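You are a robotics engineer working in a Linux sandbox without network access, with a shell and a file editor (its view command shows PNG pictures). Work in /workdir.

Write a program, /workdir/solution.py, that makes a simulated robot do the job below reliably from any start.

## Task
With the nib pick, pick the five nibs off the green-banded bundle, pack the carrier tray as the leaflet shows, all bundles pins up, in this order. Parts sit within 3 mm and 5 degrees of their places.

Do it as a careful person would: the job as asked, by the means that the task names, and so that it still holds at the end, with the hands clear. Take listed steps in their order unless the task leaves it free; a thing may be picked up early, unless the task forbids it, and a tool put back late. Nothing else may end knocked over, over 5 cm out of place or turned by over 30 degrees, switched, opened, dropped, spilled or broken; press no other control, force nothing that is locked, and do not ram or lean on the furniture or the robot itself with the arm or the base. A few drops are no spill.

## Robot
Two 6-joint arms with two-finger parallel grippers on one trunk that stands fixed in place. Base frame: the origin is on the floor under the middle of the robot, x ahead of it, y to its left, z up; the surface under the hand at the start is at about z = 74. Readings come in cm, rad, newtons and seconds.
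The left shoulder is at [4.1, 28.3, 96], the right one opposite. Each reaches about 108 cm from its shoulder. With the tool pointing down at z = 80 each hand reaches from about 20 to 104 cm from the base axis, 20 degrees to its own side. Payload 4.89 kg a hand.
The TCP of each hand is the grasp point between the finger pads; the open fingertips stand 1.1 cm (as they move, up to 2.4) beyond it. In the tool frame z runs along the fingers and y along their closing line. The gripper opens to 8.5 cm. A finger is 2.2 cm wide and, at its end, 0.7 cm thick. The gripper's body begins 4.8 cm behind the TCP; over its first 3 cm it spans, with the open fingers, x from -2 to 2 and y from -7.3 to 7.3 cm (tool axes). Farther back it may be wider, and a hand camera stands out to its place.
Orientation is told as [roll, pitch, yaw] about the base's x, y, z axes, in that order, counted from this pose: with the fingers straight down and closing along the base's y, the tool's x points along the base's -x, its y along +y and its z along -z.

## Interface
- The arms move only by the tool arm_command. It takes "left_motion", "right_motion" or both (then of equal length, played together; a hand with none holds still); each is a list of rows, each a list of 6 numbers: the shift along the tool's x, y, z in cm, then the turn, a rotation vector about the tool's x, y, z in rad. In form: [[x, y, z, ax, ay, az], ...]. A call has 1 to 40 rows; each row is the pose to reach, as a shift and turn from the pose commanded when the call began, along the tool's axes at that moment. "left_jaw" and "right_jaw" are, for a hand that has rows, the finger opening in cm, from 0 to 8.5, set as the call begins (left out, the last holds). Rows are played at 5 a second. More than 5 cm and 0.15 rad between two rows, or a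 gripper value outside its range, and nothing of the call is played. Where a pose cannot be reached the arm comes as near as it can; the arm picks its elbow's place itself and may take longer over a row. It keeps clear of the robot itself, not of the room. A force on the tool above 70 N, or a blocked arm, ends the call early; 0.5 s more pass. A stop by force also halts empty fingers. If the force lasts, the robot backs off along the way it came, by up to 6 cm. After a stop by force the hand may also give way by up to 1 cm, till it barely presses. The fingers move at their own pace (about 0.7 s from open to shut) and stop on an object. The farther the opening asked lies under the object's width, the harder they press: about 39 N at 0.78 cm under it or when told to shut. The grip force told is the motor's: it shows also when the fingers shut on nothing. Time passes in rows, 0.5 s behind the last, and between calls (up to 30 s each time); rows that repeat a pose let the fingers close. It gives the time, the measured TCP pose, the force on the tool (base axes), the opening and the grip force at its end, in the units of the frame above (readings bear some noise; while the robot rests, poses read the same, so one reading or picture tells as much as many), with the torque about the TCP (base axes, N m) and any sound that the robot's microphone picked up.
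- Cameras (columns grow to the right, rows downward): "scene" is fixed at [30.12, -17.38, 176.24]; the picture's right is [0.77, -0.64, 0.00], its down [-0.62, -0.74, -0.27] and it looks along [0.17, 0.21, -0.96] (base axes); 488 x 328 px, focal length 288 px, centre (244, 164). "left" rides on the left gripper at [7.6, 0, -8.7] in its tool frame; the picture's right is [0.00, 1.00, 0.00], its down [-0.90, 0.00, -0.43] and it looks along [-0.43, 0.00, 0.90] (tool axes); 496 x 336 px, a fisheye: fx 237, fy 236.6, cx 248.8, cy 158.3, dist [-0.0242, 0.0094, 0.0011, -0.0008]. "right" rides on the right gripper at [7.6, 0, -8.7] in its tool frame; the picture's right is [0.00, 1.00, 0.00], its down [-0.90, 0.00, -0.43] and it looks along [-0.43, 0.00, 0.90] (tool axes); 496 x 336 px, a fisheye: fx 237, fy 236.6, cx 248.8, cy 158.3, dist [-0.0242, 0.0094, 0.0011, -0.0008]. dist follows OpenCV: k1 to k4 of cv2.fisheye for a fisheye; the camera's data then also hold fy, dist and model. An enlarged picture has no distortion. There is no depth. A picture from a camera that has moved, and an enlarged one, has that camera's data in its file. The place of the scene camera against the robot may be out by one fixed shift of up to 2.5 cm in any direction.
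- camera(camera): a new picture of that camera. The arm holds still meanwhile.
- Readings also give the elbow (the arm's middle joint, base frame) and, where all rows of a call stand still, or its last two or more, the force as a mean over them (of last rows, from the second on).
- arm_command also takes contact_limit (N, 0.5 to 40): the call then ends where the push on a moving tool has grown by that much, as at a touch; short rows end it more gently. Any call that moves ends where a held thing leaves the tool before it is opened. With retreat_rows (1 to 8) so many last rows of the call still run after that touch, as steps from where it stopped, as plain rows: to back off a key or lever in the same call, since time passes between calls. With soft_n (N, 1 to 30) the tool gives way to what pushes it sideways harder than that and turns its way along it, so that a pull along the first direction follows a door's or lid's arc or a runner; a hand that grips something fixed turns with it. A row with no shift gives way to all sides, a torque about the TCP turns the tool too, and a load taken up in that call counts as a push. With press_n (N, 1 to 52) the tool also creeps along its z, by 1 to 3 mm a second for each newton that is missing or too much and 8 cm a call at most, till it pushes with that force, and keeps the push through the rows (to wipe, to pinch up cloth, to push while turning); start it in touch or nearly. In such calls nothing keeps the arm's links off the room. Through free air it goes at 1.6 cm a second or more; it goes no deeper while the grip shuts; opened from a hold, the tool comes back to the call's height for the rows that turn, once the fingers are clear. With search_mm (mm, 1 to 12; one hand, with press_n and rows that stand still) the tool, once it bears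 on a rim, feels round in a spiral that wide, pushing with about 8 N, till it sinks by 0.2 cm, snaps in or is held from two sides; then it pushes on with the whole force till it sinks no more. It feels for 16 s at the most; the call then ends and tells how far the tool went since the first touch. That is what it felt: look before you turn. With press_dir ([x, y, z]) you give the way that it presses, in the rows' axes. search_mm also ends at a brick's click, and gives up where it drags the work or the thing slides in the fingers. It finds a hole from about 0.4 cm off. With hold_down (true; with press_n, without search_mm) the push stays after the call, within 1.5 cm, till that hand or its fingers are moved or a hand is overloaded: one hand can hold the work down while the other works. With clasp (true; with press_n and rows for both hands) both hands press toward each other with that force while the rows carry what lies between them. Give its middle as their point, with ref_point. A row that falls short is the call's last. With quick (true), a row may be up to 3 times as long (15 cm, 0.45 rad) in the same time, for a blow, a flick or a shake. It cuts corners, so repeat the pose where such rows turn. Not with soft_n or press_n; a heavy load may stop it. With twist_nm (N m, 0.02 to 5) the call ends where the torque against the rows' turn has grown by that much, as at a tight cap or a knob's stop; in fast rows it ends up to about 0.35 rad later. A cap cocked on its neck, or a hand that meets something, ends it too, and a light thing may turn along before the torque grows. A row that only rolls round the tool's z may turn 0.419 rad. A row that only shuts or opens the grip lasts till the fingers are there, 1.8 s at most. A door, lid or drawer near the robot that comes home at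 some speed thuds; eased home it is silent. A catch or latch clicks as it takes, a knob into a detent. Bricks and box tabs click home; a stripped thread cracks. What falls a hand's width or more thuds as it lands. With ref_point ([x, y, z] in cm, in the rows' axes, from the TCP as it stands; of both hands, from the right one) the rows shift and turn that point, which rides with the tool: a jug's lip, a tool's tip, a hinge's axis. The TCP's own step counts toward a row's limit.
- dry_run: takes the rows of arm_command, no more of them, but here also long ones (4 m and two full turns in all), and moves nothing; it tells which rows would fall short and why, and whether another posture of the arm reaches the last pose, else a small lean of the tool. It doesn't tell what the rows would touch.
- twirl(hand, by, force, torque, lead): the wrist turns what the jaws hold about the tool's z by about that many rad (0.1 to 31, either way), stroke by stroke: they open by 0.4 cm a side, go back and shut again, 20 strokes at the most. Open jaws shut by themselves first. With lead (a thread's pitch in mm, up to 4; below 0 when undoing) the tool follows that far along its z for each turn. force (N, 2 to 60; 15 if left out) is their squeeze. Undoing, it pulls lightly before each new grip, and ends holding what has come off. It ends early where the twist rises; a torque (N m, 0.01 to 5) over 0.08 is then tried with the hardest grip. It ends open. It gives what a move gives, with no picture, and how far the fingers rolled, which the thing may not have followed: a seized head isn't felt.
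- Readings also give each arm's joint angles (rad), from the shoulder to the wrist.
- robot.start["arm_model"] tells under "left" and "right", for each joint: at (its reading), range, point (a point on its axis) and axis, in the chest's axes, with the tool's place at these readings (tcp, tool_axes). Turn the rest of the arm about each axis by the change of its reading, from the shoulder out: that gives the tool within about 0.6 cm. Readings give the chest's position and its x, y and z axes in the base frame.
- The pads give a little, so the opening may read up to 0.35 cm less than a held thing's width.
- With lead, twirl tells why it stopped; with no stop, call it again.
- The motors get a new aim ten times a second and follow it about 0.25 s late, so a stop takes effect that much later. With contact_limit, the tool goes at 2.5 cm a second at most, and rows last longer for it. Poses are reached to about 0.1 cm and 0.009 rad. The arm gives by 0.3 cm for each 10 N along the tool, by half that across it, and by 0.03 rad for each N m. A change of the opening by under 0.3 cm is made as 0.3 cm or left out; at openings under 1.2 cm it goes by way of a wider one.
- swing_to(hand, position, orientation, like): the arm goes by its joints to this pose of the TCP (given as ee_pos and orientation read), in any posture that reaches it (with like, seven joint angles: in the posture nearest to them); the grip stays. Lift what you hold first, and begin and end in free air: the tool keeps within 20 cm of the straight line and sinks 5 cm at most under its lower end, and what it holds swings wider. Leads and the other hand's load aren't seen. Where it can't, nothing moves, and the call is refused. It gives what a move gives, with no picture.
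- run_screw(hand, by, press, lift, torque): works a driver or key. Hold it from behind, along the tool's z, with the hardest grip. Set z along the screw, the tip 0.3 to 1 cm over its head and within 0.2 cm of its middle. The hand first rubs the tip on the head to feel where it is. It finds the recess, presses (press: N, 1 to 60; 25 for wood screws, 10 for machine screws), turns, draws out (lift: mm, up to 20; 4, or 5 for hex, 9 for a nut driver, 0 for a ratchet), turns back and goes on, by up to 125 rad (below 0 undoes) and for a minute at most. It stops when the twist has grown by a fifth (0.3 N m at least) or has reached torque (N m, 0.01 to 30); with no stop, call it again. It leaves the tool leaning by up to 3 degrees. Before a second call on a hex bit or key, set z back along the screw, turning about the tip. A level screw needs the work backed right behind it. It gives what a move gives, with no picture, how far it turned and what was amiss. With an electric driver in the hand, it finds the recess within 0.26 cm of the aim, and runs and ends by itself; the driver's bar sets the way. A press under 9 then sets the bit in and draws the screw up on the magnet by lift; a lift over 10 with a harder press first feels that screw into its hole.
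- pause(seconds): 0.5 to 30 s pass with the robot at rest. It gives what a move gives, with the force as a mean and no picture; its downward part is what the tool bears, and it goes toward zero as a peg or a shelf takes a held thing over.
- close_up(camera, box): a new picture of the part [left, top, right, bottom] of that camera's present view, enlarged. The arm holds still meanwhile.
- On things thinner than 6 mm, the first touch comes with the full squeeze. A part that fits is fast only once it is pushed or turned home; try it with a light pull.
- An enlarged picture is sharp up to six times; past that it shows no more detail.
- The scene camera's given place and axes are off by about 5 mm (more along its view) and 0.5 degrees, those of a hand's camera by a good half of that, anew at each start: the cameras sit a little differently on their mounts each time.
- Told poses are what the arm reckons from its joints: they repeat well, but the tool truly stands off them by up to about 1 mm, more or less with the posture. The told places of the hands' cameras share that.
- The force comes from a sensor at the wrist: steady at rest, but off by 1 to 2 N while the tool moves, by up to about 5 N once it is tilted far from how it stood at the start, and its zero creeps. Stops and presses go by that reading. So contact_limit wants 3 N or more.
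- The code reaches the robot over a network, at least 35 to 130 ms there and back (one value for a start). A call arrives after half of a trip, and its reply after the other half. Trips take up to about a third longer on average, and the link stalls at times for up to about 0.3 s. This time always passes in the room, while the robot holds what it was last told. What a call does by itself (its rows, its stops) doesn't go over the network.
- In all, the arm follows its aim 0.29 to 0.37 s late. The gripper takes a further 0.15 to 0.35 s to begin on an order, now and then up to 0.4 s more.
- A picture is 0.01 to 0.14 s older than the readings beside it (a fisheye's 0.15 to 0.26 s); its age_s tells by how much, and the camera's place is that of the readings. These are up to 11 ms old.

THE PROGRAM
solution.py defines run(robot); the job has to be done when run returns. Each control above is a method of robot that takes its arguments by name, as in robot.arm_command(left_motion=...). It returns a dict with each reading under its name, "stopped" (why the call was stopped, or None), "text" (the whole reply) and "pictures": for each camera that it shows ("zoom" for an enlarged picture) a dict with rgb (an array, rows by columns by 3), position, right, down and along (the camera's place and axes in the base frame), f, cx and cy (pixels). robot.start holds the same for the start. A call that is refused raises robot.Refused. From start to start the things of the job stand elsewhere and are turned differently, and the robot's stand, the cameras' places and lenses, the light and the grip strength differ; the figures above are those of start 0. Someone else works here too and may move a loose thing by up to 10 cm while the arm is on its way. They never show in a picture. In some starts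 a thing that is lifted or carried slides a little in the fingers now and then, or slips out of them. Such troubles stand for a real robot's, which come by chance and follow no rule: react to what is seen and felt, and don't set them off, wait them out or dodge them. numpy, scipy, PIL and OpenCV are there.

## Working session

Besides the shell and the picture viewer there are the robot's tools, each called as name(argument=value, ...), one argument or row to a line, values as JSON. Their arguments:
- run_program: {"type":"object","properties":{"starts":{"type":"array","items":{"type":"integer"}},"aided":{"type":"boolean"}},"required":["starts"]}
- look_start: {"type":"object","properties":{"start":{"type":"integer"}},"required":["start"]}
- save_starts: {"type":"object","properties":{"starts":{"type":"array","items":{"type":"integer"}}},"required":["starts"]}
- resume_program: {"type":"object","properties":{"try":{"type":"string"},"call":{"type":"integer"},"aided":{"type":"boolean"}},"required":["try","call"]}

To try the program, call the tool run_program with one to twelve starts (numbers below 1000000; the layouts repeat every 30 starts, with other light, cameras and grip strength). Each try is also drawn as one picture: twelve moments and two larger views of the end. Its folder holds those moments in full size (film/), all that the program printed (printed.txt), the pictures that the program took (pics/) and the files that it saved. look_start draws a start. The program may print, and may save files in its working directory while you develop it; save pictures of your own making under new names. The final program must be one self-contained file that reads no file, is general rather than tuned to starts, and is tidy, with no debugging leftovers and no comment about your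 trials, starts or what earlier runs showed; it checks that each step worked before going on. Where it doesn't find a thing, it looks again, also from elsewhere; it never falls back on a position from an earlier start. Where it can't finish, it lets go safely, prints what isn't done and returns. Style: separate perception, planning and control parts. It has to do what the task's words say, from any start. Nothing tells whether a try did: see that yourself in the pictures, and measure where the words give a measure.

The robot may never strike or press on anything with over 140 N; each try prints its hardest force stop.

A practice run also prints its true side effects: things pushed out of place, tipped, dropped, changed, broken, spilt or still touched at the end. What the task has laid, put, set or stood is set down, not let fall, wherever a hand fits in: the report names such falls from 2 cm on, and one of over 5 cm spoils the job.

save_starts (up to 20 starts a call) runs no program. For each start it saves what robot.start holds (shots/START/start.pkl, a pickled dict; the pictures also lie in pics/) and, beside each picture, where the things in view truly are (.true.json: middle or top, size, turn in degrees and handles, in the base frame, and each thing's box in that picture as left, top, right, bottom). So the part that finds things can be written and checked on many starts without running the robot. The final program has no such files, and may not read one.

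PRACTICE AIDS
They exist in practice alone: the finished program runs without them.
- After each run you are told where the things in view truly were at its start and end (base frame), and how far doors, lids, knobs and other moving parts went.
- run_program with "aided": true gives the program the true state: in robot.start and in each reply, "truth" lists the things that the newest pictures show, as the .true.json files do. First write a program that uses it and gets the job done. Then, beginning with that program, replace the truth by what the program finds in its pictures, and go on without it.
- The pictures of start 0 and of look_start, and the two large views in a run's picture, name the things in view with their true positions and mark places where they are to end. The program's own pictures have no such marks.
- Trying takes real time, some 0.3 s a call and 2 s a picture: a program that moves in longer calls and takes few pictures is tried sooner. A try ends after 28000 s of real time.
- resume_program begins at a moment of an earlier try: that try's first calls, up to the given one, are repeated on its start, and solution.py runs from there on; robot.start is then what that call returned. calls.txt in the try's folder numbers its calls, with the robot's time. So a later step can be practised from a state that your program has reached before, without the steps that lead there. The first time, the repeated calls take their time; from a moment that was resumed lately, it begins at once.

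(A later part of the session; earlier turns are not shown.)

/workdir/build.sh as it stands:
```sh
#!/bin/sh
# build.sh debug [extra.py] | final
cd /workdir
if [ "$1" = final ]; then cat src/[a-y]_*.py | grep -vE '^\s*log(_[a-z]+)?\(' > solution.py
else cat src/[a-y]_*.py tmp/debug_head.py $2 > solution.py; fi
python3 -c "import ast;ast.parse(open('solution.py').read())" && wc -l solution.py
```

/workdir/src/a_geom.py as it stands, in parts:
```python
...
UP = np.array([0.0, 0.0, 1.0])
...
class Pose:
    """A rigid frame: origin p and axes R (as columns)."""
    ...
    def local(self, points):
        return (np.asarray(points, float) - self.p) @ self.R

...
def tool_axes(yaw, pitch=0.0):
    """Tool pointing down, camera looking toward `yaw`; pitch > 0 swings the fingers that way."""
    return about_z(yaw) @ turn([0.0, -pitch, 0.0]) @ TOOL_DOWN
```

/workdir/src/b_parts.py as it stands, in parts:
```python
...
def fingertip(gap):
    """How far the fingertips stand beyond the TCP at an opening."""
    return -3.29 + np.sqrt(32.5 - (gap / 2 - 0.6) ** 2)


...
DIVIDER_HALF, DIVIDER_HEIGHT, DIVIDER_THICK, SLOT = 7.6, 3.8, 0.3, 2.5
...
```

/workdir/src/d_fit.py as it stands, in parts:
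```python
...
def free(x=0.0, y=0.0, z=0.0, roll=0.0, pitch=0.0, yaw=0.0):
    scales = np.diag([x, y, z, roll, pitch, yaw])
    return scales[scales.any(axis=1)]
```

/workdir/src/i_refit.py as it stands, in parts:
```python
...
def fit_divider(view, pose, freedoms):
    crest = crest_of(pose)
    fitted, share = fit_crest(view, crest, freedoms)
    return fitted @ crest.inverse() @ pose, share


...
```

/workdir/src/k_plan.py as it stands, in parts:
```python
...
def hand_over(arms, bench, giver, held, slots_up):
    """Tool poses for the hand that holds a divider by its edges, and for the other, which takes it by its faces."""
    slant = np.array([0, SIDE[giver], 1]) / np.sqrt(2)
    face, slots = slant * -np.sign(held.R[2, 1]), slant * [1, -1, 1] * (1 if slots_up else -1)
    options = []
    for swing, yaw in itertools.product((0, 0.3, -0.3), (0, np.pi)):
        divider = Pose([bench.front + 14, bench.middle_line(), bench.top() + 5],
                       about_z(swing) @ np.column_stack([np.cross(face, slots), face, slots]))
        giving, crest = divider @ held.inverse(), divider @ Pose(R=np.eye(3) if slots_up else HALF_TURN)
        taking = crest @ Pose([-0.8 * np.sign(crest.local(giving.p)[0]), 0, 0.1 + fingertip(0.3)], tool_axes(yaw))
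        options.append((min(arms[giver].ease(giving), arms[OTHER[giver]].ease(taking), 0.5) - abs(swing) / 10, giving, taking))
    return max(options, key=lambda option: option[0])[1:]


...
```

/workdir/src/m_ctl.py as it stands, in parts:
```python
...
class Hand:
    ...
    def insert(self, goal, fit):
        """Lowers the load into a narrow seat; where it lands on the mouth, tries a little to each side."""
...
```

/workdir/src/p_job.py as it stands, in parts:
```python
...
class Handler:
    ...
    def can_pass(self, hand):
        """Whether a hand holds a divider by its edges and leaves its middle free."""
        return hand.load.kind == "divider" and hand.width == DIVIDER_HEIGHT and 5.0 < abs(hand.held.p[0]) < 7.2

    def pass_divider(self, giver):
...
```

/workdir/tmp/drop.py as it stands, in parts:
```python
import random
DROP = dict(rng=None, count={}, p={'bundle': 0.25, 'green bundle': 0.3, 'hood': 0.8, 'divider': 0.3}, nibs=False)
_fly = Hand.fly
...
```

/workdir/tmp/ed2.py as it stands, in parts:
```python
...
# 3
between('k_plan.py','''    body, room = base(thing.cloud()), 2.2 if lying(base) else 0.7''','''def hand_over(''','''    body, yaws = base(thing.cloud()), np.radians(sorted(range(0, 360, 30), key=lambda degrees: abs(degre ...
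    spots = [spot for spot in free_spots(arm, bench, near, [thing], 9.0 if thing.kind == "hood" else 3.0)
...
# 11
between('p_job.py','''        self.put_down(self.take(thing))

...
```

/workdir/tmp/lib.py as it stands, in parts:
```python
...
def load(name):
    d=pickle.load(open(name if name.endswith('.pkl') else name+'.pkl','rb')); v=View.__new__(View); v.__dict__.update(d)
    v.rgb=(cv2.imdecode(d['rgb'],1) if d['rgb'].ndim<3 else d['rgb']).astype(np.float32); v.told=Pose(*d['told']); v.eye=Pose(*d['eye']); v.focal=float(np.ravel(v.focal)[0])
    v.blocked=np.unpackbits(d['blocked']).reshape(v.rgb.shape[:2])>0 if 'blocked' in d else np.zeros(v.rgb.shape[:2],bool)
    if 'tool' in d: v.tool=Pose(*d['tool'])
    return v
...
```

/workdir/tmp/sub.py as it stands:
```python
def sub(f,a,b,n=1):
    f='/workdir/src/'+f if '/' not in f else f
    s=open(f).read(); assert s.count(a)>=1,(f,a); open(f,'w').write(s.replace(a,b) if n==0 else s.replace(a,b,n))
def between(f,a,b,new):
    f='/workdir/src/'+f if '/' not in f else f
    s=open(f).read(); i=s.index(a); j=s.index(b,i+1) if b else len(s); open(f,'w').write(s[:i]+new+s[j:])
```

```bash
cd /workdir && cat > tmp/ed3.py <<'EOF'
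import sys; sys.path.insert(0,'tmp')
from sub import *
between('i_refit.py','''    for aside in (0, 0.25, -0.25, 0.5, -0.5):''','''    crest, height = crest_of''','''    fits = [fit_divider(view, pose @ Pose([0, aside, 0]), free(x=0.3, y=0.3, z=0.3, yaw=0.03)) for aside in (0, 0.25, -0.25, 0.5, -0.5)]
    pose, share = fits[0] if fits[0][1] > 0.6 else max(fits, key=lambda fit: fit[1])
''')
EOF
python3 tmp/ed3.py && sed -i "s/p={'bundle': 0.25, 'green bundle': 0.3, 'hood': 0.8, 'divider': 0.3}, nibs=False/p={'bundle': 0.12, 'green bundle': 0.4, 'hood': 0.3, 'divider': 0.2, 'pick': 0.7}, nibs=True/" tmp/drop.py && ./build.sh debug tmp/drop.py && python3 tmp/t9.py 2>&1 | cut -c1-170 | head -26
```

```text
2913 solution.py
levelling [ 0.6  0.8 -0. ] [-0.6 -0.8  0. ]
0 bundle tilt 155 n 12 0.3s toolz [ 0.34  0.02 -0.94] base z [ 1.  0. -0.] place [53.5 -1.6 76. ] toolz there [ 0.35 -0.61 -0.71] 0.3s
0 bundle tilt 155 n 12 0.2s toolz [-0.21 -0.27 -0.94] base z [ 1.  0. -0.] place [53.5 -2.6 76. ] toolz there [ 0.    0.71 -0.71] 0.1s
0 bundle tilt 25 n 12 0.3s toolz [ 0.32 -0.11 -0.94] base z [1. 0. 0.] place [56.5 -6.7 76. ] toolz there [ 0.35 -0.61 -0.71] 0.1s
0 bundle tilt 65 n 8 0.2s toolz [-0.08  0.04 -1.  ] base z [ 1.  0. -0.] place [56.5 -6.7 76. ] toolz there [ 0.17 -0.3  -0.94] 0.1s
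0 divider roll 60 n 0 0.9s rake [ 1.9 -3.5  0. ] 0.1s
0 divider roll 80 n 24 0.7s w 3.8 toolz [-0.04 -0.18 -0.98] base z [-0. -1.  0.] [0.   0.   0.15] place None toolz there None 7.3s rake [-1.   5.9  0. ] 0.1s
0 divider roll 150 n 4 0.1s w 0.3 toolz [-0.05  0.5  -0.86] base z [-0.  0. -1.] [0.  0.  1.9] place [54.  -1.2 75.9] toolz there [-0. -0. -1.] 0.1s rake [-1.4  5.8  0. ]
0 divider roll 60 n 0 0.8s rake [ 1.3 -3.8  0. ] 0.1s
0 hood n 4 0.1s place [ 73.5 -23.7  74. ] [0. 0. 1.] toolz there [-0.  0. -1.] 0.2s
0 hood n 4 0.1s place [ 73.5 -23.7  74. ] [0. 0. 1.] toolz there [ 0.  0. -1.] 0.1s
0 pick n 10 0.2s toolz there [ 0.  0. -1.] ease 0.74 clear 0.94
0 pick n 2 0.0s toolz there [ 0.  0. -1.] ease 0.74 clear 0.94
4 bundle tilt 25 n 12 0.3s toolz [-0.   -0.34 -0.94] base z [ 1.  0. -0.] place [53.5  3.8 76. ] toolz there [-0.35  0.61 -0.71] 0.3s
4 bundle tilt 65 n 17 0.5s toolz [ 0.09  0.66 -0.75] base z [ 1. -0. -0.] place [55.   2.6 76. ] toolz there [ 0.    0.34 -0.94] 0.2s
4 bundle tilt 115 n 19 0.6s toolz [ 0.11  0.66 -0.75] base z [ 1.  0. -0.] place [56.4 -1.4 76. ] toolz there [-0.17  0.3  -0.94] 0.2s
4 bundle tilt 155 n 4 0.1s toolz [ 0.05  0.34 -0.94] base z [ 1.  0. -0.] place [52.1 -0.3 76. ] toolz there [ 0.71  0.   -0.71] 0.2s
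4 divider roll 150 n 8 0.2s w 0.3 toolz [-0.21  0.46 -0.86] base z [-0.  0. -1.] [0.  0.  1.9] place [54.   2.7 75.9] toolz there [-0. -0. -1.] 0.1s rake [-3.9 -1.   0. ]
4 divider roll 60 n 0 0.9s rake [-3.8 -1.3  0. ] 0.1s
4 divider roll 80 n 0 0.8s rake None 0.5s
4 divider roll 110 n 16 0.5s w 3.8 toolz [ 0.31 -0.18 -0.93] base z [-0. -1.  0.] [0.   0.   0.15] place [52.5 20.7 74.2] toolz there [ 0. -0. -1.] 0.3s rake None 0.4s
4 hood n 2 0.0s place [ 75.  -13.8  74. ] [0. 0. 1.] toolz there [-0.  0. -1.] 0.1s
4 hood n 2 0.0s place [ 75.  -13.8  74. ] [0. 0. 1.] toolz there [ 0. -0. -1.] 0.1s
4 pick n 10 0.4s toolz there [ 0.  0. -1.] ease 0.95 clear 0.94
4 pick n 3 0.7s toolz there [ 0.  0. -1.] ease 0.85 clear 0.30
15 bundle tilt 155 n 8 0.2s toolz [-0.02  0.4  -0.92] base z [ 1. -0. -0.] place [ 62.1 -16.2  76. ] toolz there [ 0.71 -0.   -0.71] 0.2s
```

```bash
cd /workdir && cat > tmp/ed4.py <<'EOF'
import sys; sys.path.insert(0,'tmp')
from sub import *
sub('k_plan.py','''        taking = crest @ Pose([-0.8 * np.sign(crest.local(giving.p)[0]), 0, 0.1 + fingertip(0.3)], tool_axes(yaw))
''','''        along = crest.local(giving(UP * fingertip(DIVIDER_HEIGHT)))[0]
        taking = crest @ Pose([np.copysign(max(0.8, 6.3 - abs(along)), -along), 0, 0.1 + fingertip(0.3)], tool_axes(yaw))
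''')
sub('p_job.py','''        """Whether a hand holds a divider by its edges and leaves its middle free."""
        return hand.load.kind == "divider" and hand.width == DIVIDER_HEIGHT and 5.0 < abs(hand.held.p[0]) < 7.2
''','''        """Whether a hand holds a divider by its edges, and not just by its very end."""
        along = hand.held.local(UP * fingertip(DIVIDER_HEIGHT))[0]
        return hand.load.kind == "divider" and hand.width == DIVIDER_HEIGHT and abs(along) < 7.2
''')
EOF
python3 tmp/ed4.py && ./build.sh debug tmp/drop.py
```

```text
2915 solution.py
```

run_program(
  starts=[51,52,30,31,34,35,39,42,43,48,57,58],
  aided=true,
)

```text
start 51: the program ran to its end; ended at 1678 s after 755 calls; force stops 0; side effects: none; picture: runs/025_start51/film.png
truly, at the start (base frame, cm): nib pick middle [48.0, -6.2, 75.7], turned -90.0 degrees; green-banded bundle middle [53.9, 2.7, 76.0], turned 169.0 degrees; carrier tray middle [75.3, 4.3, 76.2], turned 18.0 degrees; slotted divider middle [66.9, 24.0, 76.3], turned -90.0 degrees; slotted divider middle [70.3, 24.0, 76.3], turned -90.0 degrees; slotted divider middle [73.7, 24.0, 76.3], turned -90.0 degrees; slotted divider middle [77.1, 24.0, 76.3], turned -90.0 degrees; picked tube bundle middle [48.6, 34.5, 76.3], turned -83.0 degrees; picked tube bundle middle [56.3, 34.8, 77.7], turned -48.0 degrees; picked tube bundle middle [48.9, 24.1, 76.3], turned 84.0 degrees; picked tube bundle middle [56.7, 24.4, 76.3], turned -90.0 degrees; picked tube bundle middle [48.6, -25.0, 77.7], turned 79.0 degrees; picked tube bundle middle [56.3, -23.8, 76.3], turned 102.0 degrees; picked tube bundle middle [50.2, -35.2, 76.3], turned -78.0 degrees; picked tube bundle middle [57.9, -34.0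, 77.7], turned -161.0 degrees; dust hood middle [76.9, -16.5, 77.2], turned 90.0 degrees
truly, at the end (base frame, cm): nib pick middle [48.0, -6.1, 75.7], turned -90.0 degrees; green-banded bundle middle [75.4, 4.3, 77.8], turned 43.0 degrees; carrier tray middle [75.4, 4.3, 76.2], turned 18.0 degrees; slotted divider middle [76.2, 1.9, 76.3], turned -162.0 degrees; slotted divider middle [74.7, 6.7, 76.3], turned -162.0 degrees; slotted divider middle [77.8, 5.1, 76.3], turned -72.0 degrees; slotted divider middle [73.0, 3.5, 76.3], turned -72.0 degrees; picked tube bundle middle [73.8, 9.0, 77.8], turned 29.0 degrees; picked tube bundle middle [78.6, 10.7, 77.8], turned -81.0 degrees; picked tube bundle middle [69.3, 7.2, 77.8], turned -10.0 degrees; picked tube bundle middle [80.1, 5.9, 77.8], turned -29.0 degrees; picked tube bundle middle [72.3, -2.0, 77.8], turned 139.0 degrees; picked tube bundle middle [70.5, 2.6, 77.8], turned 59.0 degrees; picked tube bundle middle [81.5, 0.9, 77.8], turned 24.0 degrees; picked tube bundle middle [76.9, -0.3, 77.8], turned -100.0 degrees; dust hood middle [76.0, -1.8, 81.0], turned 92.0 degrees
[166 c74] Could not yet pick the nibs off the green bundle: the green bundle slipped out of the left hand.
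[219 c96] Could not yet pick the nibs off the green bundle: the green bundle slipped out of the left hand.
[309 c130] Could not yet pick the nibs off the green bundle: the pick slipped out of the right hand.
[413 c172] Could not yet pick the nibs off the green bundle: the green bundle slipped out of the left hand.
[1678 c755] Not done: fit the hood; leave the pick on its rest
[1678 c755] real 2614 cpu 215

start 52: the program ran to its end; ended at 2146 s after 893 calls; force stops 0; side effects: none; picture: runs/025_start52/film.png
truly, at the start (base frame, cm): nib pick middle [58.0, -1.2, 75.7], turned -90.0 degrees; green-banded bundle middle [56.2, 9.3, 76.0], turned -178.0 degrees; carrier tray middle [76.8, 2.3, 76.2], turned 10.0 degrees; slotted divider middle [76.9, 29.0, 76.3], turned -90.0 degrees; slotted divider middle [80.3, 29.0, 76.3], turned -90.0 degrees; slotted divider middle [83.7, 29.0, 76.3], turned -90.0 degrees; slotted divider middle [87.1, 29.0, 76.3], turned -90.0 degrees; picked tube bundle middle [59.9, 38.5, 76.3], turned -83.0 degrees; picked tube bundle middle [67.6, 39.0, 77.7], turned -47.0 degrees; picked tube bundle middle [60.4, 28.2, 76.3], turned 85.0 degrees; picked tube bundle middle [68.2, 28.5, 76.3], turned -90.0 degrees; picked tube bundle middle [63.4, -22.2, 77.7], turned 70.0 degrees; picked tube bundle middle [71.3, -22.0, 76.3], turned 93.0 degrees; picked tube bundle middle [63.5, -32.5, 76.3], turned -87.0 degrees; picked tube bundle middle [71.4, -32.4, 77.7], turned -170.0 degrees; dust hood middle [89.1, -21.7, 77.2], turned 177.0 degrees
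truly, at the end (base frame, cm): nib pick middle [58.0, -1.0, 75.7], turned -90.0 degrees; green-banded bundle middle [76.9, 2.3, 77.8], turned 150.0 degrees; carrier tray middle [76.8, 2.3, 76.2], turned 10.0 degrees; slotted divider middle [77.3, -0.2, 76.3], turned -170.0 degrees; slotted divider middle [76.4, 4.8, 76.3], turned -170.0 degrees; slotted divider middle [79.3, 2.7, 76.3], turned -80.0 degrees; slotted divider middle [74.3, 1.8, 76.3], turned -80.0 degrees; picked tube bundle middle [81.6, 3.1, 77.8], turned 42.0 degrees; picked tube bundle middle [80.9, 8.1, 77.8], turned -77.0 degrees; picked tube bundle middle [75.9, 7.2, 77.8], turned -30.0 degrees; picked tube bundle middle [70.9, 6.4, 77.8], turned -31.0 degrees; picked tube bundle middle [72.7, -3.5, 77.8], turned 121.0 degrees; picked tube bundle middle [71.9, 1.3, 77.8], turned 59.0 degrees; picked tube bundle middle [82.5, -1.8, 77.8], turned 59.0 degrees; picked tube bundle middle [77.6, -2.6, 77.8], turned -109.0 degrees; dust hood middle [76.8, 2.3, 80.5], turned -170.0 degrees
[147 c65] Could not yet pick the nibs off the green bundle: the green bundle is not where it was.
[237 c99] Could not yet pick the nibs off the green bundle: the pick slipped out of the right hand.
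[353 c144] Could not yet pick the nibs off the green bundle: the green bundle slipped out of the left hand.
[741 c354] Could not yet fit the dividers: the divider slipped out of the left hand.
[2146 c893] The job is done.
[2146 c893] real 3455 cpu 504

start 30: the program ran to its end; ended at 1602 s after 768 calls; force stops 0; side effects: none; picture: runs/025_start30/film.png
truly, at the start (base frame, cm): nib pick middle [48.0, -6.2, 75.7], turned -90.0 degrees; green-banded bundle middle [46.0, 9.0, 76.0], turned 159.0 degrees; carrier tray middle [70.9, -1.4, 76.2], turned 40.0 degrees; slotted divider middle [66.9, 24.0, 76.3], turned -90.0 degrees; slotted divider middle [70.3, 24.0, 76.3], turned -90.0 degrees; slotted divider middle [73.7, 24.0, 76.3], turned -90.0 degrees; slotted divider middle [77.1, 24.0, 76.3], turned -90.0 degrees; picked tube bundle middle [49.3, 32.6, 76.3], turned -79.0 degrees; picked tube bundle middle [57.0, 33.5, 77.7], turned -44.0 degrees; picked tube bundle middle [50.5, 22.2, 76.3], turned 88.0 degrees; picked tube bundle middle [58.2, 23.1, 76.3], turned -86.0 degrees; picked tube bundle middle [47.8, -28.4, 77.7], turned 74.0 degrees; picked tube bundle middle [55.6, -27.8, 76.3], turned 97.0 degrees; picked tube bundle middle [48.5, -38.7, 76.3], turned -83.0 degrees; picked tube bundle middle [56.3, -38.2, 77.7], turned -166.0 degrees; dust hood middle [75.1, -26.3, 77.2], turned -83.0 degrees
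truly, at the end (base frame, cm): nib pick middle [48.0, -6.1, 75.7], turned -90.0 degrees; green-banded bundle middle [70.9, -1.4, 77.8], turned 179.0 degrees; carrier tray middle [70.9, -1.4, 76.2], turned 40.0 degrees; slotted divider middle [72.5, -3.3, 76.3], turned 40.0 degrees; slotted divider middle [69.3, 0.5, 76.3], turned 40.0 degrees; slotted divider middle [72.8, 0.2, 76.3], turned 130.0 degrees; slotted divider middle [69.1, -3.0, 76.3], turned 130.0 degrees; picked tube bundle middle [74.8, 1.9, 77.8], turned -114.0 degrees; picked tube bundle middle [71.5, 5.7, 77.8], turned -44.0 degrees; picked tube bundle middle [67.6, 2.3, 77.8], turned 60.0 degrees; picked tube bundle middle [63.9, -0.9, 77.8], turned -1.0 degrees; picked tube bundle middle [70.4, -8.6, 77.8], turned 73.0 degrees; picked tube bundle middle [77.9, -2.0, 77.8], turned -22.0 degrees; picked tube bundle middle [67.2, -4.7, 77.8], turned -60.0 degrees; picked tube bundle middle [74.2, -5.1, 77.8], turned -166.0 degrees; dust hood middle [70.9, -1.4, 80.5], turned 40.0 degrees
[160 c73] Could not yet pick the nibs off the green bundle: the green bundle slipped out of the left hand.
[229 c103] Could not yet pick the nibs off the green bundle: the pick slipped out of the right hand.
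[658 c322] Could not yet fit the dividers: the divider slipped out of the left hand.
[857 c406] Could not yet pack the eight other bundles: the bundle slipped out of the left hand.
[1602 c768] The job is done.
[1602 c768] real 2533 cpu 189

start 31: the program ran to its end; ended at 573 s after 250 calls; force stops 0; side effects: none; picture: runs/025_start31/film.png
truly, at the start (base frame, cm): nib pick middle [58.0, -6.2, 75.7], turned -90.0 degrees; green-banded bundle middle [56.7, 8.4, 76.0], turned 176.0 degrees; carrier tray middle [78.8, 2.1, 76.2], turned -99.0 degrees; slotted divider middle [76.9, 24.0, 76.3], turned -90.0 degrees; slotted divider middle [80.3, 24.0, 76.3], turned -90.0 degrees; slotted divider middle [83.7, 24.0, 76.3], turned -90.0 degrees; slotted divider middle [87.1, 24.0, 76.3], turned -90.0 degrees; picked tube bundle middle [58.7, 33.5, 76.3], turned -85.0 degrees; picked tube bundle middle [66.4, 33.7, 77.7], turned -49.0 degrees; picked tube bundle middle [58.8, 23.1, 76.3], turned 83.0 degrees; picked tube bundle middle [66.6, 23.2, 76.3], turned -91.0 degrees; picked tube bundle middle [58.0, -23.9, 77.7], turned 68.0 degrees; picked tube bundle middle [65.8, -24.1, 76.3], turned 91.0 degrees; picked tube bundle middle [57.7, -34.2, 76.3], turned -89.0 degrees; picked tube bundle middle [65.5, -34.5, 77.7], turned -172.0 degrees; dust hood middle [85.6, -31.8, 77.2], turned -44.0 degrees
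truly, at the end (base frame, cm): nib pick middle [58.0, -6.2, 75.7], turned -90.0 degrees; green-banded bundle middle [54.9, 11.9, 75.9], turned 149.0 degrees; carrier tray middle [78.9, 2.1, 76.2], turned -99.0 degrees; slotted divider middle [81.3, 1.7, 76.3], turned 81.0 degrees; slotted divider middle [77.1, 20.2, 75.8], turned -109.0 degrees; slotted divider middle [83.6, 24.0, 76.3], turned -90.0 degrees; slotted divider middle [87.1, 24.0, 76.3], turned -90.0 degrees; picked tube bundle middle [58.7, 33.5, 76.3], turned 10.0 degrees; picked tube bundle middle [66.4, 33.7, 77.7], turned -49.0 degrees; picked tube bundle middle [58.8, 23.1, 76.3], turned 39.0 degrees; picked tube bundle middle [66.6, 23.2, 76.3], turned 10.0 degrees; picked tube bundle middle [58.0, -23.9, 77.7], turned 68.0 degrees; picked tube bundle middle [65.8, -24.1, 76.3], turned 91.0 degrees; picked tube bundle middle [57.7, -34.2, 76.3], turned -89.0 degrees; picked tube bundle middle [65.5, -34.5, 77.7], turned -172.0 degrees; dust hood middle [85.6, -31.8, 77.2], turned -44.0 degrees
[319 c164] Could not yet pick the nibs off the green bundle: the pick slipped out of the right hand.
[473 c232] Could not yet fit the dividers: the divider slipped out of the left hand.
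[530 c245] Could not yet fit the dividers: there is no room to put the divider down.
[530 c245] Could not yet fit the dividers: there is no room to put the divider down.
[573 c250] Not done: fit the dividers; put the green bundle in the middle; pack the eight other bundles; fit the hood; leave the pick on its rest
[573 c250] real 1129 cpu 183

start 34: the program ran to its end; ended at 1346 s after 617 calls; force stops 0; side effects: none; picture: runs/025_start34/film.png
truly, at the start (base frame, cm): nib pick middle [48.0, 3.8, 75.7], turned -90.0 degrees; green-banded bundle middle [52.0, 13.9, 76.0], turned -179.0 degrees; carrier tray middle [69.0, 8.8, 76.2], turned 63.0 degrees; slotted divider middle [66.9, 34.0, 76.3], turned -90.0 degrees; slotted divider middle [70.3, 34.0, 76.3], turned -90.0 degrees; slotted divider middle [73.7, 34.0, 76.3], turned -90.0 degrees; slotted divider middle [77.1, 34.0, 76.3], turned -90.0 degrees; picked tube bundle middle [47.8, 44.7, 76.3], turned -81.0 degrees; picked tube bundle middle [55.5, 45.3, 77.7], turned -46.0 degrees; picked tube bundle middle [48.6, 34.3, 76.3], turned 86.0 degrees; picked tube bundle middle [56.3, 34.9, 76.3], turned -88.0 degrees; picked tube bundle middle [49.4, -14.4, 77.7], turned 70.0 degrees; picked tube bundle middle [57.2, -14.3, 76.3], turned 93.0 degrees; picked tube bundle middle [49.4, -24.7, 76.3], turned -87.0 degrees; picked tube bundle middle [57.3, -24.7, 77.7], turned -170.0 degrees; dust hood middle [76.5, -24.2, 77.2], turned -113.0 degrees
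truly, at the end (base frame, cm): nib pick middle [47.7, 3.9, 75.7], turned -90.0 degrees; green-banded bundle middle [69.0, 8.9, 77.8], turned -73.0 degrees; carrier tray middle [69.0, 8.8, 76.2], turned 63.0 degrees; slotted divider middle [71.3, 7.7, 76.3], turned 63.0 degrees; slotted divider middle [66.8, 9.9, 76.3], turned 63.0 degrees; slotted divider middle [70.2, 11.0, 76.3], turned 153.0 degrees; slotted divider middle [67.9, 6.6, 76.3], turned -27.0 degrees; picked tube bundle middle [66.9, 15.5, 77.8], turned -48.0 degrees; picked tube bundle middle [64.5, 11.1, 77.8], turned -2.0 degrees; picked tube bundle middle [71.2, 13.1, 77.8], turned 73.0 degrees; picked tube bundle middle [75.7, 11.0, 77.8], turned 44.0 degrees; picked tube bundle middle [71.2, 2.1, 77.8], turned 178.0 degrees; picked tube bundle middle [62.3, 6.6, 77.8], turned 18.0 degrees; picked tube bundle middle [73.5, 6.6, 77.8], turned -15.0 degrees; picked tube bundle middle [66.9, 4.5, 77.8], turned -157.0 degrees; dust hood middle [69.0, 8.8, 80.5], turned -27.0 degrees
[361 c188] Could not yet pick the nibs off the green bundle: the pick slipped out of the right hand.
[479 c236] Could not yet fit the dividers: the divider slipped out of the left hand.
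[741 c336] Could not yet pack the eight other bundles: the bundle slipped out of the left hand.
[910 c414] Could not yet pack the eight other bundles: the bundle slipped out of the right hand.
[1346 c617] The job is done.
[1346 c617] real 2283 cpu 215

start 35: the program ran to its end; ended at 1476 s after 680 calls; force stops 0; side effects: none; picture: runs/025_start35/film.png
truly, at the start (base frame, cm): nib pick middle [63.0, 3.8, 75.7], turned -90.0 degrees; green-banded bundle middle [70.0, 11.6, 76.0], turned 153.0 degrees; carrier tray middle [86.4, 11.9, 76.2], turned -22.0 degrees; slotted divider middle [81.9, 34.0, 76.3], turned -90.0 degrees; slotted divider middle [85.3, 34.0, 76.3], turned -90.0 degrees; slotted divider middle [88.7, 34.0, 76.3], turned -90.0 degrees; slotted divider middle [92.1, 34.0, 76.3], turned -90.0 degrees; picked tube bundle middle [65.6, 43.2, 76.3], turned -87.0 degrees; picked tube bundle middle [73.4, 43.1, 77.7], turned -51.0 degrees; picked tube bundle middle [65.4, 32.8, 76.3], turned 81.0 degrees; picked tube bundle middle [73.2, 32.7, 76.3], turned -94.0 degrees; picked tube bundle middle [63.1, -13.9, 77.7], turned 66.0 degrees; picked tube bundle middle [70.9, -14.4, 76.3], turned 89.0 degrees; picked tube bundle middle [62.4, -24.2, 76.3], turned -91.0 degrees; picked tube bundle middle [70.2, -24.8, 77.7], turned -174.0 degrees; dust hood middle [90.8, -14.8, 77.2], turned -92.0 degrees
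truly, at the end (base frame, cm): nib pick middle [63.0, 3.8, 75.7], turned -90.0 degrees; green-banded bundle middle [78.2, 6.0, 77.8], turned -9.0 degrees; carrier tray middle [78.3, 5.9, 76.2], turned -37.0 degrees; slotted divider middle [80.3, 4.4, 76.3], turned -127.0 degrees; slotted divider middle [76.3, 7.4, 76.3], turned -127.0 degrees; slotted divider middle [79.8, 7.9, 76.3], turned 143.0 degrees; slotted divider middle [76.8, 3.9, 76.3], turned 143.0 degrees; picked tube bundle middle [74.2, 9.0, 77.8], turned 14.0 degrees; picked tube bundle middle [77.2, 12.9, 77.8], turned -37.0 degrees; picked tube bundle middle [81.2, 10.0, 77.8], turned -58.0 degrees; picked tube bundle middle [85.2, 6.9, 77.8], turned 14.0 degrees; picked tube bundle middle [79.3, -1.2, 77.8], turned 82.0 degrees; picked tube bundle middle [82.2, 3.0, 77.8], turned 15.0 degrees; picked tube bundle middle [75.3, 1.9, 77.8], turned 15.0 degrees; picked tube bundle middle [78.2, -6.9, 76.2], turned -119.0 degrees; dust hood middle [90.8, -14.8, 77.2], turned -92.0 degrees
[172 c78] Could not yet pick the nibs off the green bundle: the green bundle slipped out of the left hand.
[250 c110] Could not yet pick the nibs off the green bundle: the pick slipped out of the right hand.
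[840 c408] Could not yet pack the eight other bundles: the bundle slipped out of the left hand.
[1115 c537] Could not yet pack the eight other bundles: the bundle slipped out of the right hand.
[1476 c680] Not done: pack the eight other bundles; fit the hood; leave the pick on its rest
[1476 c680] real 2355 cpu 225

start 39: the program ran to its end; ended at 1695 s after 778 calls; force stops 0; side effects: none; picture: runs/025_start39/film.png
truly, at the start (base frame, cm): nib pick middle [58.0, -11.2, 75.7], turned -90.0 degrees; green-banded bundle middle [56.2, 3.8, 76.0], turned 141.0 degrees; carrier tray middle [77.7, -5.4, 76.2], turned 15.0 degrees; slotted divider middle [76.9, 19.0, 76.3], turned -90.0 degrees; slotted divider middle [80.3, 19.0, 76.3], turned -90.0 degrees; slotted divider middle [83.7, 19.0, 76.3], turned -90.0 degrees; slotted divider middle [87.1, 19.0, 76.3], turned -90.0 degrees; picked tube bundle middle [60.7, 33.4, 76.3], turned -92.0 degrees; picked tube bundle middle [68.5, 32.6, 77.7], turned -57.0 degrees; picked tube bundle middle [59.5, 23.1, 76.3], turned 75.0 degrees; picked tube bundle middle [67.2, 22.2, 76.3], turned -99.0 degrees; picked tube bundle middle [59.5, -31.6, 77.7], turned 69.0 degrees; picked tube bundle middle [67.3, -31.7, 76.3], turned 92.0 degrees; picked tube bundle middle [59.3, -41.9, 76.3], turned -88.0 degrees; picked tube bundle middle [67.1, -42.1, 77.7], turned -171.0 degrees; dust hood middle [86.8, -27.8, 77.2], turned -92.0 degrees
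truly, at the end (base frame, cm): nib pick middle [58.0, -11.2, 75.7], turned -90.0 degrees; green-banded bundle middle [77.8, -5.4, 77.8], turned 153.0 degrees; carrier tray middle [77.7, -5.4, 76.2], turned 15.0 degrees; slotted divider middle [78.4, -7.8, 76.3], turned -165.0 degrees; slotted divider middle [77.0, -3.0, 76.3], turned -165.0 degrees; slotted divider middle [80.1, -4.7, 76.3], turned 105.0 degrees; slotted divider middle [75.3, -6.1, 76.3], turned 105.0 degrees; picked tube bundle middle [71.6, -2.0, 77.8], turned -174.0 degrees; picked tube bundle middle [81.2, 0.8, 77.8], turned -86.0 degrees; picked tube bundle middle [76.3, -0.6, 77.8], turned -30.0 degrees; picked tube bundle middle [82.6, -4.1, 77.8], turned 150.0 degrees; picked tube bundle middle [78.9, -10.1, 77.8], turned 60.0 degrees; picked tube bundle middle [72.8, -6.9, 77.8], turned 56.0 degrees; picked tube bundle middle [83.8, -9.1, 77.8], turned 61.0 degrees; picked tube bundle middle [74.2, -11.4, 77.8], turned -111.0 degrees; dust hood middle [77.8, -5.5, 80.5], turned 15.0 degrees
[160 c72] Could not yet pick the nibs off the green bundle: the green bundle slipped out of the left hand.
[233 c103] Could not yet pick the nibs off the green bundle: the pick slipped out of the right hand.
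[673 c320] Could not yet fit the dividers: the divider slipped out of the left hand.
[847 c392] Could not yet pack the eight other bundles: the bundle slipped out of the left hand.
[1695 c778] The job is done.
[1695 c778] real 2714 cpu 192

start 42: the program ran to its end; ended at 1199 s after 586 calls; force stops 0; side effects: none; picture: runs/025_start42/film.png
truly, at the start (base frame, cm): nib pick middle [58.0, -1.2, 75.7], turned -90.0 degrees; green-banded bundle middle [60.8, 10.0, 76.0], turned 159.0 degrees; carrier tray middle [77.3, 5.9, 76.2], turned -93.0 degrees; slotted divider middle [76.9, 29.0, 76.3], turned -90.0 degrees; slotted divider middle [80.3, 29.0, 76.3], turned -90.0 degrees; slotted divider middle [83.8, 29.5, 76.3], turned -90.0 degrees; slotted divider middle [87.1, 29.0, 76.3], turned -90.0 degrees; picked tube bundle middle [59.8, 39.0, 76.3], turned -81.0 degrees; picked tube bundle middle [67.5, 39.6, 77.7], turned -46.0 degrees; picked tube bundle middle [60.6, 28.6, 76.3], turned 86.0 degrees; picked tube bundle middle [68.4, 29.2, 76.3], turned -88.0 degrees; picked tube bundle middle [58.3, -20.8, 77.7], turned 70.0 degrees; picked tube bundle middle [66.1, -20.8, 76.3], turned 93.0 degrees; picked tube bundle middle [58.2, -31.2, 76.3], turned -87.0 degrees; picked tube bundle middle [66.1, -31.2, 77.7], turned -170.0 degrees; dust hood middle [83.4, -16.1, 77.2], turned -88.0 degrees
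truly, at the end (base frame, cm): nib pick middle [58.0, -1.2, 75.7], turned -90.0 degrees; green-banded bundle middle [76.3, 4.2, 77.8], turned 27.0 degrees; carrier tray middle [76.3, 4.3, 76.2], turned -93.0 degrees; slotted divider middle [76.2, 1.8, 76.3], turned -3.0 degrees; slotted divider middle [76.5, 6.8, 76.3], turned -3.0 degrees; slotted divider middle [78.9, 4.2, 76.3], turned -93.0 degrees; slotted divider middle [73.9, 4.5, 76.3], turned -93.0 degrees; picked tube bundle middle [76.5, 9.3, 77.8], turned -45.0 degrees; picked tube bundle middle [71.7, 9.7, 77.8], turned -90.0 degrees; picked tube bundle middle [81.5, 9.0, 77.8], turned -46.0 degrees; picked tube bundle middle [71.3, 4.5, 77.8], turned 99.0 degrees; picked tube bundle middle [81.1, -1.0, 77.8], turned 114.0 degrees; picked tube bundle middle [81.3, 4.0, 77.8], turned 45.0 degrees; picked tube bundle middle [71.1, -0.5, 77.8], turned 43.0 degrees; picked tube bundle middle [76.1, -0.6, 77.8], turned -125.0 degrees; dust hood middle [76.4, 4.4, 80.5], turned -93.0 degrees
[337 c179] Could not yet pick the nibs off the green bundle: the green bundle slipped out of the left hand.
[827 c410] Could not yet pack the eight other bundles: the bundle is not where it was.
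[870 c428] Could not yet pack the eight other bundles: the bundle slipped out of the left hand.
[1199 c586] The job is done.
[1199 c586] real 1874 cpu 84

start 43: the program ran to its end; ended at 1498 s after 709 calls; force stops 0; side effects: none; picture: runs/025_start43/film.png
truly, at the start (base frame, cm): nib pick middle [68.0, -1.2, 75.7], turned -90.0 degrees; green-banded bundle middle [66.4, 10.1, 76.0], turned 152.0 degrees; carrier tray middle [88.5, 3.0, 76.2], turned 92.0 degrees; slotted divider middle [85.5, 29.5, 75.9], turned -89.0 degrees; slotted divider middle [90.3, 29.0, 76.3], turned -90.0 degrees; slotted divider middle [93.7, 29.0, 76.3], turned -90.0 degrees; slotted divider middle [97.1, 29.0, 76.3], turned -90.0 degrees; picked tube bundle middle [67.9, 40.2, 76.3], turned -84.0 degrees; picked tube bundle middle [75.6, 40.5, 77.7], turned -49.0 degrees; picked tube bundle middle [68.1, 29.8, 76.3], turned 83.0 degrees; picked tube bundle middle [75.9, 30.0, 76.3], turned -91.0 degrees; picked tube bundle middle [70.2, -17.7, 77.7], turned 64.0 degrees; picked tube bundle middle [78.0, -18.4, 76.3], turned 87.0 degrees; picked tube bundle middle [69.2, -28.0, 76.3], turned -93.0 degrees; picked tube bundle middle [77.0, -28.7, 77.7], turned -176.0 degrees; dust hood middle [95.5, -18.4, 77.2], turned 99.0 degrees
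truly, at the end (base frame, cm): nib pick middle [68.0, -1.2, 75.7], turned -90.0 degrees; green-banded bundle middle [80.3, 1.5, 77.8], turned -44.0 degrees; carrier tray middle [80.4, 1.5, 76.2], turned 92.0 degrees; slotted divider middle [80.5, -1.0, 76.3], turned -178.0 degrees; slotted divider middle [80.3, 4.0, 76.3], turned 2.0 degrees; slotted divider middle [82.8, 1.6, 76.3], turned 92.0 degrees; slotted divider middle [77.8, 1.4, 76.3], turned 92.0 degrees; picked tube bundle middle [80.1, 6.5, 77.8], turned -46.0 degrees; picked tube bundle middle [75.3, 6.3, 77.8], turned -85.0 degrees; picked tube bundle middle [85.3, 1.6, 77.8], turned 62.0 degrees; picked tube bundle middle [85.2, 6.7, 77.8], turned -105.0 degrees; picked tube bundle middle [80.6, -3.6, 77.8], turned 109.0 degrees; picked tube bundle middle [75.3, 1.3, 77.8], turned -57.0 degrees; picked tube bundle middle [85.5, -3.5, 77.8], turned 45.0 degrees; picked tube bundle middle [75.6, -3.7, 77.8], turned -131.0 degrees; dust hood middle [80.4, 1.5, 80.5], turned 92.0 degrees
[149 c69] Could not yet pick the nibs off the green bundle: the left hand was stopped on its way: stopped in row 7 (left hand): the held thing left the tool; the commanded pose is now the measured one.
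[153 c70] Could not yet pick the nibs off the green bundle: the green bundle slipped out of the left hand.
[376 c202] Could not yet pick the nibs off the green bundle: the green bundle slipped out of the left hand.
[389 c210] Could not yet pick the nibs off the green bundle: the left hand has no way to grasp the green bundle.
[1498 c709] The job is done.
[1498 c709] real 2488 cpu 203

start 48: the program ran to its end; ended at 1785 s after 758 calls; force stops 0; side effects: none; picture: runs/025_start48/film.png
truly, at the start (base frame, cm): nib pick middle [58.0, -6.2, 75.7], turned -90.0 degrees; green-banded bundle middle [63.8, 7.1, 76.0], turned -170.0 degrees; carrier tray middle [81.1, -4.9, 76.2], turned -71.0 degrees; slotted divider middle [90.7, 19.5, 75.9], turned -94.0 degrees; slotted divider middle [80.3, 24.0, 76.3], turned -90.0 degrees; slotted divider middle [83.7, 24.0, 76.3], turned -90.0 degrees; slotted divider middle [87.1, 24.0, 76.3], turned -90.0 degrees; picked tube bundle middle [57.8, 30.6, 76.3], turned -78.0 degrees; picked tube bundle middle [65.5, 31.7, 77.7], turned -43.0 degrees; picked tube bundle middle [59.1, 20.3, 76.3], turned 89.0 degrees; picked tube bundle middle [66.9, 21.3, 76.3], turned -85.0 degrees; picked tube bundle middle [59.2, -28.7, 77.7], turned 69.0 degrees; picked tube bundle middle [67.0, -28.8, 76.3], turned 92.0 degrees; picked tube bundle middle [59.1, -39.0, 76.3], turned -88.0 degrees; picked tube bundle middle [66.9, -39.1, 77.7], turned -171.0 degrees; dust hood middle [84.1, -29.8, 77.2], turned 81.0 degrees
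truly, at the end (base frame, cm): nib pick middle [57.9, -6.1, 75.7], turned -90.0 degrees; green-banded bundle middle [78.1, -3.5, 77.8], turned 52.0 degrees; carrier tray middle [78.1, -3.5, 76.2], turned -71.0 degrees; slotted divider middle [77.4, -1.1, 76.3], turned 19.0 degrees; slotted divider middle [79.0, -5.9, 76.3], turned -161.0 degrees; slotted divider middle [80.5, -2.7, 76.3], turned -71.0 degrees; slotted divider middle [75.8, -4.3, 76.3], turned -71.0 degrees; picked tube bundle middle [76.7, 1.2, 77.8], turned 133.0 degrees; picked tube bundle middle [81.1, 2.9, 77.8], turned -72.0 degrees; picked tube bundle middle [71.8, -0.6, 77.8], turned 133.0 degrees; picked tube bundle middle [82.9, -1.8, 77.8], turned -29.0 degrees; picked tube bundle middle [75.1, -9.9, 77.8], turned 129.0 degrees; picked tube bundle middle [73.4, -5.2, 77.8], turned 61.0 degrees; picked tube bundle middle [84.5, -6.7, 77.8], turned 62.0 degrees; picked tube bundle middle [79.8, -8.3, 77.8], turned -111.0 degrees; dust hood middle [78.2, -3.5, 80.5], turned 109.0 degrees
[174 c76] Could not yet pick the nibs off the green bundle: the green bundle slipped out of the left hand.
[259 c109] Could not yet pick the nibs off the green bundle: the pick slipped out of the right hand.
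[616 c284] Could not yet fit the dividers: the divider slipped out of the left hand.
[1094 c466] Could not yet pack the eight other bundles: the bundle slipped out of the left hand.
[1785 c758] The job is done.
[1785 c758] real 2839 cpu 291

start 57: the program ran to its end; ended at 1977 s after 922 calls; force stops 0; side effects: none; picture: runs/025_start57/film.png
truly, at the start (base frame, cm): nib pick middle [63.0, -11.2, 75.7], turned -90.0 degrees; green-banded bundle middle [62.1, -0.8, 76.0], turned -172.0 degrees; carrier tray middle [78.6, -4.2, 76.2], turned -90.0 degrees; slotted divider middle [81.9, 19.0, 76.3], turned -90.0 degrees; slotted divider middle [85.3, 19.0, 76.3], turned -90.0 degrees; slotted divider middle [88.7, 19.0, 76.3], turned -90.0 degrees; slotted divider middle [92.1, 19.0, 76.3], turned -90.0 degrees; picked tube bundle middle [65.9, 25.4, 76.3], turned -88.0 degrees; picked tube bundle middle [73.6, 25.1, 77.7], turned -53.0 degrees; picked tube bundle middle [65.4, 15.1, 76.3], turned 79.0 degrees; picked tube bundle middle [73.2, 14.7, 76.3], turned -95.0 degrees; picked tube bundle middle [64.6, -27.6, 77.7], turned 65.0 degrees; picked tube bundle middle [72.4, -28.2, 76.3], turned 88.0 degrees; picked tube bundle middle [63.7, -37.9, 76.3], turned -92.0 degrees; picked tube bundle middle [71.6, -38.6, 77.7], turned -175.0 degrees; dust hood middle [89.8, -24.4, 77.2], turned 98.0 degrees
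truly, at the end (base frame, cm): nib pick middle [63.0, -11.1, 75.7], turned -90.0 degrees; green-banded bundle middle [76.3, -4.3, 77.8], turned -5.0 degrees; carrier tray middle [76.4, -4.3, 76.2], turned -89.0 degrees; slotted divider middle [76.4, -6.8, 76.3], turned 1.0 degrees; slotted divider middle [76.4, -1.8, 76.3], turned 0.0 degrees; slotted divider middle [78.9, -4.3, 76.3], turned -89.0 degrees; slotted divider middle [74.0, -4.3, 76.3], turned -90.0 degrees; picked tube bundle middle [81.2, 0.8, 77.8], turned -45.0 degrees; picked tube bundle middle [81.3, -4.2, 77.8], turned 26.0 degrees; picked tube bundle middle [71.3, 0.6, 77.8], turned -46.0 degrees; picked tube bundle middle [76.3, 0.7, 77.8], turned -47.0 degrees; picked tube bundle middle [71.5, -9.4, 77.8], turned 111.0 degrees; picked tube bundle middle [81.4, -9.2, 77.8], turned -99.0 degrees; picked tube bundle middle [71.4, -4.3, 77.8], turned -27.0 degrees; picked tube bundle middle [76.5, -9.2, 77.8], turned -130.0 degrees; dust hood middle [76.5, -4.3, 80.5], turned -179.0 degrees
[155 c72] Could not yet pick the nibs off the green bundle: the green bundle slipped out of the left hand.
[226 c103] Could not yet pick the nibs off the green bundle: the pick slipped out of the right hand.
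[684 c335] Could not yet fit the dividers: the divider slipped out of the left hand.
[841 c404] Could not yet pack the eight other bundles: the bundle is not where it was.
[1977 c922] The job is done.
[1977 c922] real 3174 cpu 291

start 58: the program ran to its end; ended at 942 s after 384 calls; force stops 0; side effects: none; picture: runs/025_start58/film.png
truly, at the start (base frame, cm): nib pick middle [58.0, -1.2, 75.7], turned -90.0 degrees; green-banded bundle middle [65.3, 4.6, 76.0], turned 168.0 degrees; carrier tray middle [82.6, 4.7, 76.2], turned -101.0 degrees; slotted divider middle [76.9, 29.0, 76.3], turned -90.0 degrees; slotted divider middle [91.7, 25.1, 75.9], turned -91.0 degrees; slotted divider middle [83.7, 29.0, 76.3], turned -90.0 degrees; slotted divider middle [87.1, 29.0, 76.3], turned -90.0 degrees; picked tube bundle middle [60.1, 37.3, 76.3], turned -85.0 degrees; picked tube bundle middle [67.9, 37.4, 77.7], turned -50.0 degrees; picked tube bundle middle [60.2, 26.9, 76.3], turned 82.0 degrees; picked tube bundle middle [68.0, 26.9, 76.3], turned -92.0 degrees; picked tube bundle middle [59.2, -23.5, 77.7], turned 69.0 degrees; picked tube bundle middle [67.0, -23.6, 76.3], turned 92.0 degrees; picked tube bundle middle [58.9, -33.8, 76.3], turned -88.0 degrees; picked tube bundle middle [66.8, -34.0, 77.7], turned -171.0 degrees; dust hood middle [83.7, -21.6, 77.2], turned -89.0 degrees
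truly, at the end (base frame, cm): nib pick middle [58.0, -1.1, 75.7], turned -90.0 degrees; green-banded bundle middle [63.5, 14.1, 77.4], turned -144.0 degrees; carrier tray middle [78.8, 1.9, 76.2], turned -101.0 degrees; slotted divider middle [81.2, 1.4, 76.3], turned 79.0 degrees; slotted divider middle [80.8, 19.5, 75.3], turned -65.0 degrees; slotted divider middle [83.7, 29.0, 76.3], turned -90.0 degrees; slotted divider middle [87.1, 29.1, 76.3], turned -90.0 degrees; picked tube bundle middle [60.1, 37.3, 76.3], turned -81.0 degrees; picked tube bundle middle [67.9, 37.4, 77.7], turned -50.0 degrees; picked tube bundle middle [60.2, 26.9, 76.3], turned 84.0 degrees; picked tube bundle middle [68.0, 26.9, 76.3], turned -82.0 degrees; picked tube bundle middle [59.2, -23.5, 77.7], turned 69.0 degrees; picked tube bundle middle [67.0, -23.6, 76.3], turned 92.0 degrees; picked tube bundle middle [58.9, -33.8, 76.3], turned -88.0 degrees; picked tube bundle middle [66.8, -34.0, 77.7], turned -171.0 degrees; dust hood middle [83.7, -21.6, 77.2], turned -89.0 degrees
[196 c83] Could not yet pick the nibs off the green bundle: the pick slipped out of the right hand.
[543 c261] Could not yet fit the dividers: the divider slipped out of the left hand.
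[764 c329] Could not yet fit the dividers: the divider does not go into its place.
[842 c366] Could not yet fit the dividers: the divider slipped out of the left hand.
[942 c384] Not done: fit the dividers; put the green bundle in the middle; pack the eight other bundles; fit the hood; leave the pick on its rest
[942 c384] real 1817 cpu 267
```

```bash
cd /workdir && cat tmp/brief.sh; for s in 51 31 35 58; do echo "== $s"; grep -v "^\[.*real" runs/025_start$s/printed.txt | cut -c1-170 | tail -16; done
```

```text
#!/bin/sh
# brief.sh RUN : the main events of a run
for d in /workdir/runs/$1*; do echo "== $d"; grep -E "STEP|Could|  at |lowered|misfit|set down|tray goal|pressed|done|fell short|ound|slipped" $d/log.txt | sed -E 's/ +/ /g; s/^\[([0-9]+) c([0-9]+) v([0-9]+)\] (lowered|misfit|set down|pressed)/\4/; s/set down ([a-z ]+)\[[^]]*\]/down \1/; s/lowered /L /; s/misfit [a-z ]+/m/; s/(bundle|divider) //; s/joints allow.*//' | cut -c1-170 | awk '{ if ($0 ~ /^\[/) printf "\n%s ", $0; else printf "%s; ", $0 }'; echo; done
== 51
[166 c74] Could not yet pick the nibs off the green bundle: the green bundle slipped out of the left hand.
[219 c96] Could not yet pick the nibs off the green bundle: the green bundle slipped out of the left hand.
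[309 c130] Could not yet pick the nibs off the green bundle: the pick slipped out of the right hand.
[413 c172] Could not yet pick the nibs off the green bundle: the green bundle slipped out of the left hand.
[1678 c755] Not done: fit the hood; leave the pick on its rest
== 31
[319 c164] Could not yet pick the nibs off the green bundle: the pick slipped out of the right hand.
[473 c232] Could not yet fit the dividers: the divider slipped out of the left hand.
[530 c245] Could not yet fit the dividers: there is no room to put the divider down.
[530 c245] Could not yet fit the dividers: there is no room to put the divider down.
[573 c250] Not done: fit the dividers; put the green bundle in the middle; pack the eight other bundles; fit the hood; leave the pick on its rest
== 35
[172 c78] Could not yet pick the nibs off the green bundle: the green bundle slipped out of the left hand.
[250 c110] Could not yet pick the nibs off the green bundle: the pick slipped out of the right hand.
[840 c408] Could not yet pack the eight other bundles: the bundle slipped out of the left hand.
[1115 c537] Could not yet pack the eight other bundles: the bundle slipped out of the right hand.
[1476 c680] Not done: pack the eight other bundles; fit the hood; leave the pick on its rest
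== 58
[196 c83] Could not yet pick the nibs off the green bundle: the pick slipped out of the right hand.
[543 c261] Could not yet fit the dividers: the divider slipped out of the left hand.
[764 c329] Could not yet fit the dividers: the divider does not go into its place.
[842 c366] Could not yet fit the dividers: the divider slipped out of the left hand.
[942 c384] Not done: fit the dividers; put the green bundle in the middle; pack the eight other bundles; fit the hood; leave the pick on its rest
```

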